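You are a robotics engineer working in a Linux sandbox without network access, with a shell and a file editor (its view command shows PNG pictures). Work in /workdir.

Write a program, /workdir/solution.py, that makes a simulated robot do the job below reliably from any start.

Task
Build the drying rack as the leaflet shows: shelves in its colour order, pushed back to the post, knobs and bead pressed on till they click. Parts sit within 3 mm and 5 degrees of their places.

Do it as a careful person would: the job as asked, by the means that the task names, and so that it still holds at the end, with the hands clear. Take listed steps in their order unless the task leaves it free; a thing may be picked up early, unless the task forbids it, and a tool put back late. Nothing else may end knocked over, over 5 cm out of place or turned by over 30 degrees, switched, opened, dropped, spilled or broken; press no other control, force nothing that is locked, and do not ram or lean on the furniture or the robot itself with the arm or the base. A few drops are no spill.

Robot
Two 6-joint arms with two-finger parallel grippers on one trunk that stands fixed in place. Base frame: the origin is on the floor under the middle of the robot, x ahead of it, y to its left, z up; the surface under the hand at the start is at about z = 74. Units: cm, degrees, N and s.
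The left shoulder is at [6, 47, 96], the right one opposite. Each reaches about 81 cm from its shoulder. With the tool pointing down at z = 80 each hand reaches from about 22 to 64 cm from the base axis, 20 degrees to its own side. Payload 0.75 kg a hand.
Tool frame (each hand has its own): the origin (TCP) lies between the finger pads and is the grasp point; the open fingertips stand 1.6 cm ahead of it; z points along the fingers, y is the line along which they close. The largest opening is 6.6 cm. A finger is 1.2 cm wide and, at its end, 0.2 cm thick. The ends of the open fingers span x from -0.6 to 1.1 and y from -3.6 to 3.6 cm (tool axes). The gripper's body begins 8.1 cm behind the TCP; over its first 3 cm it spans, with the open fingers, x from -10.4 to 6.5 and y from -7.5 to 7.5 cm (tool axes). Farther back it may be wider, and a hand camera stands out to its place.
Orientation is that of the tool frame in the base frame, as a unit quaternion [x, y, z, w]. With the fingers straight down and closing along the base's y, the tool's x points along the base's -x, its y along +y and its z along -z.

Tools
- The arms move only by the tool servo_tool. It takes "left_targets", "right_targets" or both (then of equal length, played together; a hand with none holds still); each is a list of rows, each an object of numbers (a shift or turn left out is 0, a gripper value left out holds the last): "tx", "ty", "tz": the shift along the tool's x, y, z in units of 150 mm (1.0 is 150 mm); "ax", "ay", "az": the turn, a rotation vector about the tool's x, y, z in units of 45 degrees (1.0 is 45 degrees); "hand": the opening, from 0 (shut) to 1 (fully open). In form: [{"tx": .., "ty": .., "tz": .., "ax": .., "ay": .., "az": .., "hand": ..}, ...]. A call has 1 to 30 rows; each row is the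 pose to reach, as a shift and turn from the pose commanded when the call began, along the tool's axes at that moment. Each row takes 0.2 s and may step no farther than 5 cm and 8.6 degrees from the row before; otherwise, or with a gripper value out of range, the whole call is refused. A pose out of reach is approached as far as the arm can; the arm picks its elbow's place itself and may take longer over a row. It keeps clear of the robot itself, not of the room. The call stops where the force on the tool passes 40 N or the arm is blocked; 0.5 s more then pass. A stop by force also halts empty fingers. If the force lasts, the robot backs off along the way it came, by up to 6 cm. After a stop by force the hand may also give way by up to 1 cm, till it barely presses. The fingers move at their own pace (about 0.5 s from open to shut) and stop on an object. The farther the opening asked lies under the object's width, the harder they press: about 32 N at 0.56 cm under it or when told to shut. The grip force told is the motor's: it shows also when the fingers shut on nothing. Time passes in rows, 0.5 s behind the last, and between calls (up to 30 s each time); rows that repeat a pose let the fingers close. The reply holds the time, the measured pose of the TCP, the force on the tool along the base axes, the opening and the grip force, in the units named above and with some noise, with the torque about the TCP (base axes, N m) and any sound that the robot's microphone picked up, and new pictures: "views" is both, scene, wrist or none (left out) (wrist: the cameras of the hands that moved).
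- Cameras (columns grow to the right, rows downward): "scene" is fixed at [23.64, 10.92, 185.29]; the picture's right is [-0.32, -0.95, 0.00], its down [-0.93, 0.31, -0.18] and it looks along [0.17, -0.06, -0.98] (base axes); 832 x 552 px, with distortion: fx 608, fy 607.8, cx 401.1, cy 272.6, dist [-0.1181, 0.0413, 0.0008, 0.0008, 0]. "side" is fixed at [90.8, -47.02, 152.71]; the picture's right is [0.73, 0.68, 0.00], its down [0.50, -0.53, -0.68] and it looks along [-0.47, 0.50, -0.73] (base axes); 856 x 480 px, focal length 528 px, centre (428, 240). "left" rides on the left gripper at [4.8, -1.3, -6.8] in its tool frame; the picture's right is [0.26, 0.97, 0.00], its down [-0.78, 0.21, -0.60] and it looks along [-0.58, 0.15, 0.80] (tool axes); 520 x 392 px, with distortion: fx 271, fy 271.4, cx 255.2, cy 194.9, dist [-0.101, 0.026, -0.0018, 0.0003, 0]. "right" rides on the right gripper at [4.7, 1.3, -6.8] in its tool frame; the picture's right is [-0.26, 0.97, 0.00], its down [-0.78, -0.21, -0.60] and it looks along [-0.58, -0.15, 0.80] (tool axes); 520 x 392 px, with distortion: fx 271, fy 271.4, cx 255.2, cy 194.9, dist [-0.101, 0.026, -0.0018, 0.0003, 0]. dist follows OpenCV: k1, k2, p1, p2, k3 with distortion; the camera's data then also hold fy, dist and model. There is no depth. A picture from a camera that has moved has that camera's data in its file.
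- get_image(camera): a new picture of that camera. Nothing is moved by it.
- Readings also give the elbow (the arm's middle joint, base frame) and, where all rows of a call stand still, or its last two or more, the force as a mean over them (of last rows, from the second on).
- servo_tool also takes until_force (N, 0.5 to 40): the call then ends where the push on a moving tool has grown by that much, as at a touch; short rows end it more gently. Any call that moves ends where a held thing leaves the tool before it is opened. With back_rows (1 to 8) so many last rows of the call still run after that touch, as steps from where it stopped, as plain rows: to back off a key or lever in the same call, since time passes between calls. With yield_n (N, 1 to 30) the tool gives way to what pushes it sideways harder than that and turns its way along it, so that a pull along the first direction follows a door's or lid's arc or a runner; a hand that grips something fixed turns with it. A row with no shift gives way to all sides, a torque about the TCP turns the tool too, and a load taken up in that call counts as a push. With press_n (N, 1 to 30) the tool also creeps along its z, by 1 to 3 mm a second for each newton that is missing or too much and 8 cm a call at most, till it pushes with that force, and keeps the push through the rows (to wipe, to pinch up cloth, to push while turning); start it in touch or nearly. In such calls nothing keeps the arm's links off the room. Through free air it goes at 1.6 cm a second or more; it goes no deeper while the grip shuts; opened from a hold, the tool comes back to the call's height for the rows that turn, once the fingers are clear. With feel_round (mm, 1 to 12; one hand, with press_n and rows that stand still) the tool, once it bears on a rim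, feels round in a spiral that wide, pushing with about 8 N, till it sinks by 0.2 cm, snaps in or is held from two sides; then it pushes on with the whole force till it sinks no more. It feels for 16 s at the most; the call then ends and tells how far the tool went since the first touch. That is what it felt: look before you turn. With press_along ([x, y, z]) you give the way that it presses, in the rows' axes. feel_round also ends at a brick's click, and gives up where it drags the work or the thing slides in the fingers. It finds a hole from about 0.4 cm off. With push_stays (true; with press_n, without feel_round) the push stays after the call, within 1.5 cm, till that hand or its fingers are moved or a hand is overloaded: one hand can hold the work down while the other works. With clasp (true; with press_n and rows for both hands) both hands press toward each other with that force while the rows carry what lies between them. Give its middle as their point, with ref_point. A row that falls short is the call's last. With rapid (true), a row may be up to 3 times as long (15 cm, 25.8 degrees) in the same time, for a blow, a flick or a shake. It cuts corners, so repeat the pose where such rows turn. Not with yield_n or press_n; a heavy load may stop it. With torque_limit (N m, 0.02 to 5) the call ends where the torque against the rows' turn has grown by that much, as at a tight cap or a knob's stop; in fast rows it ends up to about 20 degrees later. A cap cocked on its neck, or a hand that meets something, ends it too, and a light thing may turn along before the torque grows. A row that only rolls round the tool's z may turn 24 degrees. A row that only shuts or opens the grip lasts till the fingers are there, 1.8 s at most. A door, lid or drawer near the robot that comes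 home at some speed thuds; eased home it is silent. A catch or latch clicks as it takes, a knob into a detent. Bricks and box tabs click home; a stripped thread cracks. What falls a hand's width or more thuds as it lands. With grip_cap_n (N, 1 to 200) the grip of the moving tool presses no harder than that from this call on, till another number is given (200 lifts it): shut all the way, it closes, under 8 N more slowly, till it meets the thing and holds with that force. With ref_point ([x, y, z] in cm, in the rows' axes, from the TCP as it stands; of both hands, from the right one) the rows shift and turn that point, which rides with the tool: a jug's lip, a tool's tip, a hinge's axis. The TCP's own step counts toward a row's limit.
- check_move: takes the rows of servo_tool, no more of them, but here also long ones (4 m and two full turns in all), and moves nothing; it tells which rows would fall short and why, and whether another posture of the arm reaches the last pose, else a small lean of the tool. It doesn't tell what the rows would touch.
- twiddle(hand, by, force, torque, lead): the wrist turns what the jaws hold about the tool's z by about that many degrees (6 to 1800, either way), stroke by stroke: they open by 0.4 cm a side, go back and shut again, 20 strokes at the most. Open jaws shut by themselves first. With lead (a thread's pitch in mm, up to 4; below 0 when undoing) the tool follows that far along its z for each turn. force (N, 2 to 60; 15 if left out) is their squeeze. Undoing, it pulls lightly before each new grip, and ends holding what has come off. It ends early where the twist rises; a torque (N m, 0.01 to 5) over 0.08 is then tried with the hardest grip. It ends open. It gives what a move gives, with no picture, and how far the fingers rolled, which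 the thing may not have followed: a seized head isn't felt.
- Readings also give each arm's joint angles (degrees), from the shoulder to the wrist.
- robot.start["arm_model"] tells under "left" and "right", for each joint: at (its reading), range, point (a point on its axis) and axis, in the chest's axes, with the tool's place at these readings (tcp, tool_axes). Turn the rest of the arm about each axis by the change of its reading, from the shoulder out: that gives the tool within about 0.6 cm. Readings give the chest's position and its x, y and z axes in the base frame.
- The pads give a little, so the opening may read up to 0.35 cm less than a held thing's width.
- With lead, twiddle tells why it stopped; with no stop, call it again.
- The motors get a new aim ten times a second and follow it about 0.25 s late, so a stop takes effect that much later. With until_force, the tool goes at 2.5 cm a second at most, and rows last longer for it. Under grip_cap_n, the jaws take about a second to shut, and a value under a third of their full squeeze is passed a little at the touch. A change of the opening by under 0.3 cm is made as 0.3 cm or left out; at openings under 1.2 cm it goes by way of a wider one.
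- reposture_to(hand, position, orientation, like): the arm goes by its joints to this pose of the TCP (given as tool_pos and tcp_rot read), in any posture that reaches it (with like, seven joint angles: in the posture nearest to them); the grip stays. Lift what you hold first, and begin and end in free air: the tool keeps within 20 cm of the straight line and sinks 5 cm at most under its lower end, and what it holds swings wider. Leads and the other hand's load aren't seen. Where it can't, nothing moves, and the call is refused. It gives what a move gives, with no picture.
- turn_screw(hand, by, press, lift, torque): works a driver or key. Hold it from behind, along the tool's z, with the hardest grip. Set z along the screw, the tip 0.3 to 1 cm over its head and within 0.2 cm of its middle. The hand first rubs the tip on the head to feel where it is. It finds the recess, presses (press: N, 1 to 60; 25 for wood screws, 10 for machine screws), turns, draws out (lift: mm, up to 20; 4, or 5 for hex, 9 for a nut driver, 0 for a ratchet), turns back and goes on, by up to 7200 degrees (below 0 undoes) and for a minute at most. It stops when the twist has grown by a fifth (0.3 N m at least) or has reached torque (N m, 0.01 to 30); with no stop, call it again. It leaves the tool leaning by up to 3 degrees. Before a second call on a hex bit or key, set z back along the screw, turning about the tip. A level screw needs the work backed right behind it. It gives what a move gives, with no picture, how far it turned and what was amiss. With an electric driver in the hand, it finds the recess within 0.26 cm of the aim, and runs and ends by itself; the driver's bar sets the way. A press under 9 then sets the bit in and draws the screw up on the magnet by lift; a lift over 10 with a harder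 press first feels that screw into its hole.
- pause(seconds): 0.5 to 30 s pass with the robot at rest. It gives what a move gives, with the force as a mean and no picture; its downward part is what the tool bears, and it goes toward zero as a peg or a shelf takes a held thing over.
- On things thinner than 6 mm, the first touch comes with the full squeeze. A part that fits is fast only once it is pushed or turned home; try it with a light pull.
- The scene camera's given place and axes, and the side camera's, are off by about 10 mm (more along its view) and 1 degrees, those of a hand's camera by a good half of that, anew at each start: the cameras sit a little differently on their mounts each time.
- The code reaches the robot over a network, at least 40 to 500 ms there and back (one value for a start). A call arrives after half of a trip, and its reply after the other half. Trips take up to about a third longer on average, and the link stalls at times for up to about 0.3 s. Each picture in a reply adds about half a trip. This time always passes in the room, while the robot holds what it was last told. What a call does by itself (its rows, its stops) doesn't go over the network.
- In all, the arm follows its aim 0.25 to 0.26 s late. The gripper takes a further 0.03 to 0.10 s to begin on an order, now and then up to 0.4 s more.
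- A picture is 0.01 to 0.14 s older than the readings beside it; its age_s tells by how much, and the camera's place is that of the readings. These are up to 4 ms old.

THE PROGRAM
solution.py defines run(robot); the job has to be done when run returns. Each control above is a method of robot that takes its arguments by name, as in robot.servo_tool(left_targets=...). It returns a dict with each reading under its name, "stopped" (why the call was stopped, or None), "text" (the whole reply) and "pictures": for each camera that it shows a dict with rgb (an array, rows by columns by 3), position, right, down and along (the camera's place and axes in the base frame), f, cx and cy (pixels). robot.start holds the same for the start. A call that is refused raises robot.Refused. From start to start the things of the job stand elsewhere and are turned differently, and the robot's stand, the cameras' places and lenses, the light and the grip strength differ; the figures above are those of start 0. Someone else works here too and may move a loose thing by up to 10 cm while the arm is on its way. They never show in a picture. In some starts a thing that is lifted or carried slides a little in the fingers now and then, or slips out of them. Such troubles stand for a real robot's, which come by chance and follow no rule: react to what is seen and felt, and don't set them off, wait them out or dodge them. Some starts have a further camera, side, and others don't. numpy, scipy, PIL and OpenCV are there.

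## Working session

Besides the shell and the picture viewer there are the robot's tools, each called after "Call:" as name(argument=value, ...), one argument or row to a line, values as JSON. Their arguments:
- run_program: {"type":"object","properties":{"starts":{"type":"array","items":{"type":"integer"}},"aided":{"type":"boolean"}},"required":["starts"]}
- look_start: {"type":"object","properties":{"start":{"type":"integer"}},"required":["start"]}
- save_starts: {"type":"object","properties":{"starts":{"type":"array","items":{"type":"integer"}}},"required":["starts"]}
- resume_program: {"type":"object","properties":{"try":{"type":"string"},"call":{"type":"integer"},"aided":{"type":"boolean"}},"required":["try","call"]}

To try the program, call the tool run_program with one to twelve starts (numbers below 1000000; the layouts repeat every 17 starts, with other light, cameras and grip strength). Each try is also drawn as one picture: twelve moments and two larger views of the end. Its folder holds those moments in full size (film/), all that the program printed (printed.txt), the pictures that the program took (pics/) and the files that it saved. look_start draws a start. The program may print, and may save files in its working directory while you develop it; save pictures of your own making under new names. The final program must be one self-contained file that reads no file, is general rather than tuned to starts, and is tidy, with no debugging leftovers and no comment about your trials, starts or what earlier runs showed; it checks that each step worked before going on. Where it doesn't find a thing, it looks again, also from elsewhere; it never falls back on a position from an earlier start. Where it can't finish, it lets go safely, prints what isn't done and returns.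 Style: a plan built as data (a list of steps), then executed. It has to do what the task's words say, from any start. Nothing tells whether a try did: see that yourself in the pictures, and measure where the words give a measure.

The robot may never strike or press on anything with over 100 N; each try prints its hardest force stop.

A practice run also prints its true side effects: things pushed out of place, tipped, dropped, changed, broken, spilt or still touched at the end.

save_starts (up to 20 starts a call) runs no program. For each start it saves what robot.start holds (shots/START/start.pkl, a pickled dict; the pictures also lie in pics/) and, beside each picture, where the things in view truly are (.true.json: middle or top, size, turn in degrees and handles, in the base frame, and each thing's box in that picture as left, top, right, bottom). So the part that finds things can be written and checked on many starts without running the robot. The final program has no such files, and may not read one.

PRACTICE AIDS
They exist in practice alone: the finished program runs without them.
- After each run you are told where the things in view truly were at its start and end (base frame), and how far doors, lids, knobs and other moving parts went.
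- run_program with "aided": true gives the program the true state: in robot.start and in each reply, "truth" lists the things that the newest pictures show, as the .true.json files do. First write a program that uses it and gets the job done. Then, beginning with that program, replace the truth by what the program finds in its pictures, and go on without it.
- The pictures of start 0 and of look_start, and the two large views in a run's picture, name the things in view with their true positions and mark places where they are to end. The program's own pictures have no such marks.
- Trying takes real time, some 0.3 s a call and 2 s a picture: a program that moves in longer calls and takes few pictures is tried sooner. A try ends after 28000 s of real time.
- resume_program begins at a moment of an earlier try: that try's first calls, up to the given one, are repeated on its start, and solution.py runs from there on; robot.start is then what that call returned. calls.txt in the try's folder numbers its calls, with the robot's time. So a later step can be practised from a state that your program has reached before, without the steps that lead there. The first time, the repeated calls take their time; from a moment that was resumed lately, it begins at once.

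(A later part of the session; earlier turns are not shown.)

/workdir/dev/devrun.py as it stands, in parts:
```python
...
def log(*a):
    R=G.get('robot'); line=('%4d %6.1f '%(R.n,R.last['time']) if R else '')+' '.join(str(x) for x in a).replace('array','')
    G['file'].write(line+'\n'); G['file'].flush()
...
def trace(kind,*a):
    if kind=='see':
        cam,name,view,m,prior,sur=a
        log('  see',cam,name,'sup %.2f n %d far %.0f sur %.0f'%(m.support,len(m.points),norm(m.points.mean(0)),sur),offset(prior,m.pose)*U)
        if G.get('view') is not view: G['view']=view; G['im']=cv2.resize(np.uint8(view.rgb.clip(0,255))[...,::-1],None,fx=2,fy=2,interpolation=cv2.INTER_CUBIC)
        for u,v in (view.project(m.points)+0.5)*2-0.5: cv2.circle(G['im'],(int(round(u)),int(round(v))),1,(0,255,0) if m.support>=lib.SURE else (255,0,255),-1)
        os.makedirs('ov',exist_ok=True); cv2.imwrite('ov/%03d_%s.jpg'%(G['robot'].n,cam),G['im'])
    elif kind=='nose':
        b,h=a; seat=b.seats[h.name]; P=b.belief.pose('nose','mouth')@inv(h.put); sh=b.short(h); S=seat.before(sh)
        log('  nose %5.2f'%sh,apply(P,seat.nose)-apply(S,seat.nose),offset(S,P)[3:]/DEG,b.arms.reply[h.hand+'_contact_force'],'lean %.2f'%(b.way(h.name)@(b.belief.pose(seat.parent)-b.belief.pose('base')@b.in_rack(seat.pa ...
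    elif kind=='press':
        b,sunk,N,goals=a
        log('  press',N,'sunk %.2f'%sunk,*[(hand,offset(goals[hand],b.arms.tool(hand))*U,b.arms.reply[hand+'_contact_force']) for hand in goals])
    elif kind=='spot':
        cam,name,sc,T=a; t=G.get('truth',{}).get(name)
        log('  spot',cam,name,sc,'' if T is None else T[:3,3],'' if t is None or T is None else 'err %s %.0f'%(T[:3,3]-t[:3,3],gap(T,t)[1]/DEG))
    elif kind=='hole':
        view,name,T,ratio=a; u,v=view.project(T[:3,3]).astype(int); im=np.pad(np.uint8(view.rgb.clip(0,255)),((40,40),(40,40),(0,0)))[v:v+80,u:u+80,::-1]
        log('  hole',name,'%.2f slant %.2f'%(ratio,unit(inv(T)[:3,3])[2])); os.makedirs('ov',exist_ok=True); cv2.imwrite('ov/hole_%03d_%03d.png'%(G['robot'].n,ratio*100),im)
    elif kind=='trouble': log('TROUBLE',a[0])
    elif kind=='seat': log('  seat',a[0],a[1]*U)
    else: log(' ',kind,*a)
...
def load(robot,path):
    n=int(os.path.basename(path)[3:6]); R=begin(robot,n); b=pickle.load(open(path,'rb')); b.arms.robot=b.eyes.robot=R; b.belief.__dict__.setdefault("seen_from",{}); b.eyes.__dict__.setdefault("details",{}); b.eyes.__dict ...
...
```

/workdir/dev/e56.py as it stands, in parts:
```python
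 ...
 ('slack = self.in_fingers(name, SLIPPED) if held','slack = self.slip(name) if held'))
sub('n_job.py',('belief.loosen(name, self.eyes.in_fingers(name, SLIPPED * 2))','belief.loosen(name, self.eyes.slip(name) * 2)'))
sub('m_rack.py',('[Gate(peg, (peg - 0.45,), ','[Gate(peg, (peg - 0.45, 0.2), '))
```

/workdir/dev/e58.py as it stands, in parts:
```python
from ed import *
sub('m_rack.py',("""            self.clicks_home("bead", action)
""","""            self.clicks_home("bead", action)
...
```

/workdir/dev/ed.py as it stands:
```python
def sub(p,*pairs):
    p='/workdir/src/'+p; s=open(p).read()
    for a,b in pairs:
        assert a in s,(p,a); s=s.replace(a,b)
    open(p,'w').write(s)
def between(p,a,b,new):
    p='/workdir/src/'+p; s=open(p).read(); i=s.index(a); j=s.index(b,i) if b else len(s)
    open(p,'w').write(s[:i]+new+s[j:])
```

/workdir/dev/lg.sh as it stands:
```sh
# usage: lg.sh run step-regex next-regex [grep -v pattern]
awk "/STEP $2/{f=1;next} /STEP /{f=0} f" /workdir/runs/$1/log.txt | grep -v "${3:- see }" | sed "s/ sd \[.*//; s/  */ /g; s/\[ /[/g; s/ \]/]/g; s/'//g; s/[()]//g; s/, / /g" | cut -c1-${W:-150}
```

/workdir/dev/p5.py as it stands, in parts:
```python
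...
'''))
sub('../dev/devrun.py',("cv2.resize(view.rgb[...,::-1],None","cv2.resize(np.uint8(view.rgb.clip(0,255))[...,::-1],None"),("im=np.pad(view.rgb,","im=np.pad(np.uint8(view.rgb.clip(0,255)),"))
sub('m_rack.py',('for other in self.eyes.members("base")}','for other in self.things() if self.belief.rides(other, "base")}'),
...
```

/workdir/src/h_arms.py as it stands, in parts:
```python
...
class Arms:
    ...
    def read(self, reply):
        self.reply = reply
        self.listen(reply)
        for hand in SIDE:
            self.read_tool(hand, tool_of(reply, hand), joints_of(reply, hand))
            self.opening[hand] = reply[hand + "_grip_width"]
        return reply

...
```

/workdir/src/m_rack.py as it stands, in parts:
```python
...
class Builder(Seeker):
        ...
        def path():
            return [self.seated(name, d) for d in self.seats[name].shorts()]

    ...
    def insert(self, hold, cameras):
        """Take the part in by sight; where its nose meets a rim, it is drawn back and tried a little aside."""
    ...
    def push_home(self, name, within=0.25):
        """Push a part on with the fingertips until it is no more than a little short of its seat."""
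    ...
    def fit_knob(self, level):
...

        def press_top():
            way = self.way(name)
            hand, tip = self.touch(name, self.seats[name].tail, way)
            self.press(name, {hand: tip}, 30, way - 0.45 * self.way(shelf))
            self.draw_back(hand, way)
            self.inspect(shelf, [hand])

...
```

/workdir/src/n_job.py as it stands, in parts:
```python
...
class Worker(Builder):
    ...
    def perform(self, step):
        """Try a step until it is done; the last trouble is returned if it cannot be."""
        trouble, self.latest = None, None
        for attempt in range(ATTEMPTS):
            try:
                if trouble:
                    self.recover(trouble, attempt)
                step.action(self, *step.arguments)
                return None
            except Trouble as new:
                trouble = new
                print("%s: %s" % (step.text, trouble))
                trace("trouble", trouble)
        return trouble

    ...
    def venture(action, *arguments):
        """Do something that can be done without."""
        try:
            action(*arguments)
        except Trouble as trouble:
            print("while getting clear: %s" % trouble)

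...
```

```bash
cd /workdir; for f in runs/*/log.txt; do awk -v f=$f '/STEP /{s=$0} /! servo_tool.*left the tool/{sub(/.*STEP /,"",s); print substr(f,6,13), s, $1,$2,$8}' $f; done | sort -k1,1 | awk '{printf "%s; ", $0}'; echo; python - <<'E'
import pickle,numpy as np
np.set_printoptions(precision=2,suppress=True)
c=pickle.load(open('/workdir/runs/061_start181/calls.pkl','rb'))
print(type(c),len(c))
for k in range(34,44):
    x=c[k]
    r=[y for y in x if isinstance(y,dict) and 'left_tool_pos' in y] if not isinstance(x,dict) else [x]
    if r: r=r[0]; print(k+1,x[0] if not isinstance(x,dict) else '',r['time'],r['left_tool_pos'],r['left_grip_width'],r['left_contact_force'],r.get('stopped'))
E
```

```text
034_start78/l blue shelf 405 760.9 6; 039_start62/l blue shelf 583 926.7 5; 041_start86/l yellow shelf 646 1140.3 6; 044_start94/l yoke 162 259.4 6; 045_start103/ blue shelf 387 558.4 6; 045_start117/ yoke 170 329.7 18; 048_start129/ yoke 265 477.4 6; 048_start135/ red shelf 791 1073.9 6; 054_start142/ yoke 304 536.3 3; 054_start142/ yoke 345 602.5 5; 054_start144/ yellow shelf 708 1024.4 6; 055_start148/ green shelf 458 778.6 6; 061_start176/ blue shelf 319 550.8 6; 061_start181/ left panel 42 84.0 6; 061_start183/ green shelf 524 765.4 5; 
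<class 'list'> 107
35 35 73.7 [49.55, 48.7, 94.13] 2.13 [-6.5, 0.5, -2.3] None
36 36 74.8 [49.55, 48.67, 94.13] 0.88 [-5.3, 1.2, -0.3] None
37 37 76.6 [49.56, 48.69, 96.3] 0.88 [-0.4, 0.1, -5.8] None
39 39 78.0 [49.55, 48.68, 96.76] 0.88 [-2.4, -0.4, -3.8] None
41 41 81.6 [49.55, 48.67, 96.76] 0.88 [-1.2, -0.5, -4.8] None
42 42 84.0 [44.47, 34.6, 102.43] 0.0 [-4.3, 2.0, -3.2] stopped in row 6 (left hand): the held thing left the tool; the commanded pose is now the measured one
43 43 84.9 [44.47, 34.6, 102.43] 0.0 [-4.8, 2.2, -4.0] None
44 44 85.8 [44.47, 34.6, 102.43] 0.0 [-4.8, 1.3, -2.9] None
```

```bash
cd /workdir; W=130 bash dev/lg.sh 061_start178 "red knob" XXX | grep -v -E "see \w+ (base|mouth|\w+ board|\w+ shelf)" | cut -c1-120 | head -120
```

```text
 827 1507.4 spot scene red knob [0.94 0.15 0.09] [36.2 -17.8 75.5] 
 829 1513.0 note fits [0.93 0.91 0.89 0.69 0.68 0.89 0.9 0.76 0.72 0.66 0.66 0.67 0.65 0.65 0.63 0.68 0.76 0.77 0.77]
 829 1513.0 hole red knob 1.08 slant 0.93
 829 1513.0 see right red knob sup 0.94 n 64 far 16 sur 5 [0. -0.19 0.2 0.86 1.23 -1.07]
 829 1513.0 note lie 0 lead 0.19 slant 0.93
 829 1513.0 note choice red knob right cost 0.3 grip 4 stops 2
 831 1518.2 see right red knob sup 0.96 n 78 far 12 sur 6 [-0.01 -0.09 0.33 1.49 -2.2 -1.22]
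 834 1524.3 miss take [0.1 0.06 0.1]
 835 1525.7 note grip red knob 1.98 for 2.10 force 29.7
 837 1527.9 see right red knob sup 0.98 n 63 far 8 sur 1 [-0. 0.03 0.01 -0.15 -0.03 0.01]
 841 1540.5 see right red knob sup 0.92 n 62 far 8 sur 1 [0.01 0. 0.03 0.02 -0.04 -0.01]
 842 1540.5 see left red knob sup 0.97 n 15 far 22 sur 2 [0.02 0.1 0.01 0.16 -0.04 -0.04]
 842 1540.5 nose 2.87 [0.17 -0.14 0.] [0.01 -0.79 0.02] [-5.8 -10.9 -1.1] lean 0.00
 842 1540.5 note peck red knob 1.0 [0. 0.] mouth [0.01 0.05 0.01]
 844 1545.3 see right red knob sup 0.90 n 63 far 8 sur 0 [0. -0.02 0.08 -0.04 0. 0.01]
 845 1545.3 see left red knob sup 0.78 n 17 far 22 sur 6 [-0. -0.08 -0.03 -0.22 0.14 -0.55]
 845 1545.3 nose 1.86 [0.05 0.09 0.] [-0.01 -0.74 0.02] [0.0 1.8 3.5] lean -0.00
 846 1549.5 nose 0.30 [0.08 0.04 0.] [0.13 0.15 -0.27] [1.3 3.1 4.3] lean -0.00
 847 1549.5 see right red knob sup 0.85 n 62 far 8 sur 0 [0. -0.02 0.11 0.05 -0.1 -0.03]
 848 1549.5 see left red knob sup 0.44 n 15 far 22 sur 10 [0.02 0.01 0.01 0.07 -0.03 -0.1]
 848 1549.5 nose 0.92 [0.09 0.31 0.] [-9.92 0.24 -0.36] [1.3 3.1 4.3] lean -0.91
 849 1555.6 note wiggled
 850 1555.6 see right red knob sup 0.80 n 63 far 8 sur 0 [0. -0.01 0.07 -0.26 -0.05 0.01]
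 851 1555.6 see left red knob sup 0.38 n 14 far 22 sur 0 [-0.03 -0.07 -0.03 -0.03 0.01 -0.04]
 851 1555.6 nose 1.00 [0. 0.39 -0.] [-3.41 -0.36 0.29] [1.2 3.3 0.2] lean -1.20
 851 1555.6 note peck red knob 1.0 [0. 0.] mouth [0. 0.05 0.01]
 853 1560.3 see right red knob sup 0.67 n 63 far 8 sur 1 [0.01 -0.01 0.05 -0.15 0.09 0.04]
 854 1560.3 nose 0.86 [-0.04 -0.09 -0.] [14.26 -0. -0.02] [-0.5 1.4 3.5] lean 0.03
 856 1565.7 see right red knob sup 0.91 n 64 far 8 sur 0 [-0. -0.03 0.1 -0.06 0.01 0.01]
 857 1565.7 see left red knob sup 0.76 n 15 far 21 sur 9 [-0.01 -0.02 -0.01 -0.27 0.17 -0.55]
 857 1565.7 nose 1.91 [-0.08 0.07 -0.] [-0.19 -0.27 -0.34] [0.9 1.9 3.6] lean 0.01
 858 1570.2 nose 0.49 [0.13 0.07 0.] [0.18 -0. -0.15] [0.8 2.3 3.6] lean 0.01
 859 1570.2 see right red knob sup 0.87 n 62 far 8 sur 0 [0. -0.02 0.11 0.03 -0.1 -0.02]
 860 1570.2 see left red knob sup 0.57 n 16 far 21 sur 2 [-0.04 -0.06 -0.03 -0.09 0.05 -0.13]
 860 1570.2 nose 1.00 [0.15 0.25 0.] [-5.54 -0. -0.27] [0.8 2.3 3.6] lean -0.50
 861 1576.1 note wiggled
 862 1576.1 see right red knob sup 0.83 n 62 far 8 sur 0 [0. -0.02 0.1 -0.12 -0.12 -0.02]
 863 1576.1 see left red knob sup 0.57 n 14 far 21 sur 3 [-0.04 -0.07 -0.03 -0.03 0.01 -0.14]
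 863 1576.1 nose 0.95 [0.18 0.7 0.] [-7.44 -0.44 -0.13] [3.9 11.3 -0.3] lean -1.14
 863 1576.1 note peck red knob 1.0 [0.06 0.08] mouth [0. 0.05 0.01]
 865 1581.2 see right red knob sup 0.78 n 62 far 8 sur 0 [0.01 -0.01 0.07 -0.1 0.06 0.03]
 866 1581.2 nose 1.10 [0.07 0.27 0.] [9.49 -0.15 1.09] [-0.8 1.8 4.1] lean -0.29
 868 1586.3 see right red knob sup 0.86 n 63 far 8 sur 0 [-0. -0.02 0.09 0.03 -0.13 -0.03]
 869 1586.3 see left red knob sup 0.70 n 16 far 19 sur 3 [-0.01 -0.01 -0. -0.09 0.03 0.16]
 869 1586.3 nose 1.46 [-0.03 -0.15 -0.] [3.15 0. 0.01] [1.0 1.8 3.2] lean -0.02
 870 1590.1 nose 0.44 [-0.08 -0. -0.] [0.22 0.11 0.08] [-0.5 0.2 2.0] lean -0.02
 871 1590.1 see right red knob sup 0.86 n 63 far 8 sur 0 [0. -0.02 0.11 0.04 -0.17 -0.05]
 872 1590.1 see left red knob sup 0.50 n 16 far 20 sur 1 [-0.02 -0.01 -0.01 0.01 -0. 0.02]
 872 1590.1 nose 0.98 [-0. 0.04 -0.] [-4.97 0.02 0.15] [-0.5 0.2 2.0] lean -0.49
 873 1596.0 note wiggled
 874 1596.0 see right red knob sup 0.83 n 63 far 8 sur 0 [-0. -0.03 0.12 -0.01 -0.11 -0.03]
 875 1596.0 see left red knob sup 0.63 n 20 far 20 sur 15 [-0.11 -0.24 -0.09 0.08 -0.01 0.07]
 875 1596.0 nose 0.28 [-0.01 -0.03 -0.] [2.87 -0.44 -2.47] [-2.8 -7.8 0.1] lean -0.20
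 876 1600.2 nose 0.00 [-0.07 0.05 -0.] [-0.05 0.15 0.12] [1.5 3.0 3.5] lean -0.20
 877 1600.2 see right red knob sup 0.86 n 64 far 8 sur 0 [0. -0.02 0.1 -0.11 -0.06 -0.01]
 878 1600.2 nose 0.19 [-0.04 -0.05 -0.] [-1.6 -0.03 0.07] [1.5 3.0 3.5] lean -0.35
 879 1603.5 press 2 sunk 0.36 right [-0.01 -0.16 -0.36 -0.35 0.24 -0.05] [-2.0 -0.7 2.6]
 880 1605.3 press 4 sunk 0.86 right [-0.06 -0.14 -0.51 -0.17 -0.08 0.08] [0.0 2.1 5.1]
 881 1607.1 press 6 sunk 1.66 right [-0.11 -0.16 -0.81 -0.09 -0.08 0.22] [-2.5 -1.5 7.0]
 882 1608.9 press 8 sunk 1.83 right [-0.13 0.1  -0.19 0.93 -0.15 0.05] [-3.2 0.7 14.6]
 883 1610.8 press 10 sunk 1.92 right [-0.13 0.26 -0.11 1.31 -0.19 0.59] [-2.5 5.5 19.8]
 884 1612.5 press 12 sunk 1.92 right [-0.12 0.17 -0.03 1.01 -0.39 0.52] [-3.6 4.3 19.0]
 885 1614.4 press 14 sunk 1.99 right [-0.11 0.06 -0.05 -1.64 0.63 -0.18] [-6.9 -7.8 16.3]
 889 1620.7 see right red knob sup 0.69 n 82 far 9 sur 1 [0.01 0.04 0.08 -0.01 0.33 0.06]
 890 1620.7 see left red knob sup 0.64 n 23 far 20 sur 2 [0.02 -0.02 0.02 0.15 -0.13 0.59]
 890 1620.7 seat red knob [0. -0.02 0.07 -0.22 0.06 -0.08]
 892 1620.7 seat red shelf [-0.03 -2.19 -0.05 -0.16 0.05 0.69]
 895 1630.3 see right red knob sup 0.60 n 62 far 13 sur 7 [-0.05 -0.05 0.35 0.3 0.68 0.43]
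 899 1638.5 miss poke [0.01 -0.02 -0.32]
 900 1640.5 press 2 sunk 0.48 right [-0.11 -0.08 -0.47 -0.44 0.25 0.03] [1.3 1.3 2.0]
 901 1642.3 press 4 sunk 1.34 right [-0.21 -0.08 -0.85 -1.16 0.64 0.06] [0.6 0.1 2.6]
 902 1644.1 press 6 sunk 2.55 right [-0.29 -0.13 -1.2  -2.01 0.94 -0.46] [-2.0 -3.0 2.2]
 903 1646.0 press 8 sunk 2.97 right [-0.45 -0.02 -0.43 1.18 -0.73 0.42] [3.2 10.3 4.2]
 907 1652.7 seat red shelf [0.02 -2.88 0.72 12.62 0.53 0.15]
 914 1667.4 miss poke [0.19 -0.12 0.03]
 917 1672.4 seat red shelf [-0.04 -0.05 0.03 1.48 0.17 0.08]
 917 1672.4 TROUBLE the red knob has not clicked
 924 1685.2 spot scene red knob [0.18 0.09 0.08] [47.8 -56. 74.9] 
 926 1690.2 note fits [0.4 0.42 0.4 0.38 0.41 0.41 0.35 0.44 0.45 0.47 0.49 0.48 0.47 0.49 0.52 0.49 0.48 0.44 0.33]
 928 1695.5 spot side red knob [0.17 0.05] [60.4 -54.8 74.9] 
 930 1701.0 note fits [0.46 0.4 0.46 0.37 0.4 0.42 0.47 0.32 0.47 0.29 0.5 0.47 0.38 0.46 0.48 0.48 0.48 0.52 0.34]
 932 1706.8 spot scene red knob [0.1 0.07 -0.02] [59.2 -46.2 74.9] 
 934 1709.5 spot side red knob [0.06 -0.33] [59. -46.6 74.9] 
 936 1714.3 spot left red knob [] 
 938 1718.8 spot left red knob [0.0 0.0 0.0] [51.4 11.8 74.9] 
 940 1723.2 spot right red knob [0.0 0.0 0.0] [45.8 -2.8 74.9] 
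 942 1727.9 spot left red knob [] 
 944 1731.1 spot right red knob [0.0 0.0 0.0] [55. -7.8 75.5] 
 946 1736.0 spot left red knob [0.0 0.0 0.0] [22. -76. 74.9] 
 948 1740.0 spot right red knob [0.0 0.0 0.0] [41.2 -2.4 74.9] 
 950 1744.4 spot left red knob [0.0 -0.5 -0.5] [31.2 67.6 74.9] 
 952 1748.1 spot right red knob [0.28 0.06 0.0] [58.2 -56.4 74.9] 
 954 1751.0 note fits [0.45 0.34 0.4 0.44 0.45 0.48 0.48 0.5 0.49 0.5 0.48 0.43 0.48 0.49 0.49 0.48 0.49 0.53 0.54]
 956 1756.2 see left red knob sup 0.69 n 68 far 14 sur 8 [0.05 -0.19 0.62 3.02 -0.74 0.46]
 960 1764.0 miss poke [0.09 0.07 -0.08]
 961 1765.8 press 2 sunk 0.30 left [-0.01 0.07 -0.3  0.13 0.19 -0.21] [-1.4 0.1 1.9]
 962 1767.7 press 4 sunk 0.96 left [-0.2  0.11 -0.67 0.79 0.73 0.01] [-3.5 2.8 1.8]
 963 1769.4 ! servo_tool None {heard: snap}
 963 1769.4 press 6 sunk 1.30 left [-0.11 -0.02 -0.35 0.46 0.81 -0.1] [1.6 -0.5 10.2]
 967 1776.1 seat red shelf [0.01 -0.53 -0.08 0.35 -0.07 -0.28]
 973 1788.9 miss poke [0.08 -0.08 0.02]
 976 1793.3 seat red shelf [0.03 -0.05 -0.02 0.27 0.01 -0.25]
```

```bash
cd /workdir/dev; cat > e60.py <<'E'
from ed import *
sub('m_rack.py',("""        def press_top():
            way = self.way(name)
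""","""        def press_top():
            self.push_home(shelf, 0.7)
            way = self.way(name)
"""))
E
python e60.py; cd ..; cat dev/build.py; python dev/build.py; wc solution.py; grep -n -i -E "trace|truth|open\(|pickle|start [0-9]|trial|TODO|debug" solution.py | head; sed -n 1,30p solution.py; cat dev/fk.sh
```

```text
"""Join the sources into one file, without the tracing."""
import glob,re,ast,sys
parts=[open('/workdir/src/_head.py').read()]+[open(f).read() for f in sorted(glob.glob('/workdir/src/[a-y]_*.py'))]
s='\n\n\n'.join(p.strip('\n') for p in parts)+'\n'
s=s.replace('\n\n\ndef trace(*what):\n    pass','')
s=''.join(l for l in s.splitlines(True) if not re.match(r'\s*trace\(',l))
assert 'trace' not in s, [l for l in s.split('\n') if 'trace' in l]
ast.parse(s); open(sys.argv[1] if len(sys.argv)>1 else '/workdir/solution.py','w').write(s); print(len(s.split('\n')),'lines')
3378 lines
  3377  20840 166303 solution.py
import itertools
import math
from dataclasses import dataclass

import cv2
import numpy as np
from scipy.sparse.csgraph import dijkstra
from scipy.spatial import ConvexHull
from scipy.spatial.transform import Rotation


# ---------------------------------------------------------------- geometry
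# Lengths are in cm, angles in radians; a pose is a 4 x 4 matrix.

EX, EY, EZ = np.eye(3)
DEG = np.pi / 180


def unit(v):
    v = np.asarray(v, float)
    return v / np.linalg.norm(v, axis=-1, keepdims=True)


def norm(v):
    return float(np.linalg.norm(v))


def wrap(a):
    return (a + np.pi) % (2 * np.pi) - np.pi

cd /workdir/dev; S=${1:-t13}; sed 's#/tmp/fk#/tmp/fk2#g' $S.py > /workdir/dev/_b.py; python $S.py 0 1 2 3 4 5 6 7 8 > /tmp/a.txt 2>&1 & python _b.py 9 10 11 12 13 14 15 16 > /tmp/b.txt 2>&1; wait; cat /tmp/a.txt /tmp/b.txt | sed "s/'//g; s/ shelf//g; s/ panel//g; s/left/L/g; s/right/R/g"
```

```bash
cd /workdir/dev; cat > e61.py <<'E'
from ed import *
sub('n_job.py',("            except Trouble as new:","            except Exception as new:"),("        except Trouble as trouble:\n            print(\"while","        except Exception as trouble:\n            print(\"while"))
E
python e61.py; python - <<'E'
s=open('devrun.py').read()
s=s.replace("    elif kind=='trouble': log('TROUBLE',a[0])\n","    elif kind=='trouble': log('TROUBLE',a[0],*([] if isinstance(a[0],lib.Trouble) else ['BUG']+traceback.format_exception(a[0])))\n")
open('devrun.py','w').write(s)
E
cd ..; grep -n "Refused" src/*.py; rm -rf src_bak_062; cp -r src src_bak_062; python dev/build.py; python -c "
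import importlib.util,sys
sys.path.insert(0,'/workdir'); import solution; print(len(solution.PLAN))"; rm -rf __pycache__; df -h /workdir | tail -1
```

```text
src/h_arms.py:115:        except self.robot.Refused as refusal:
3378 lines
24
/dev/vda        252G   23G   59G  29% /
```

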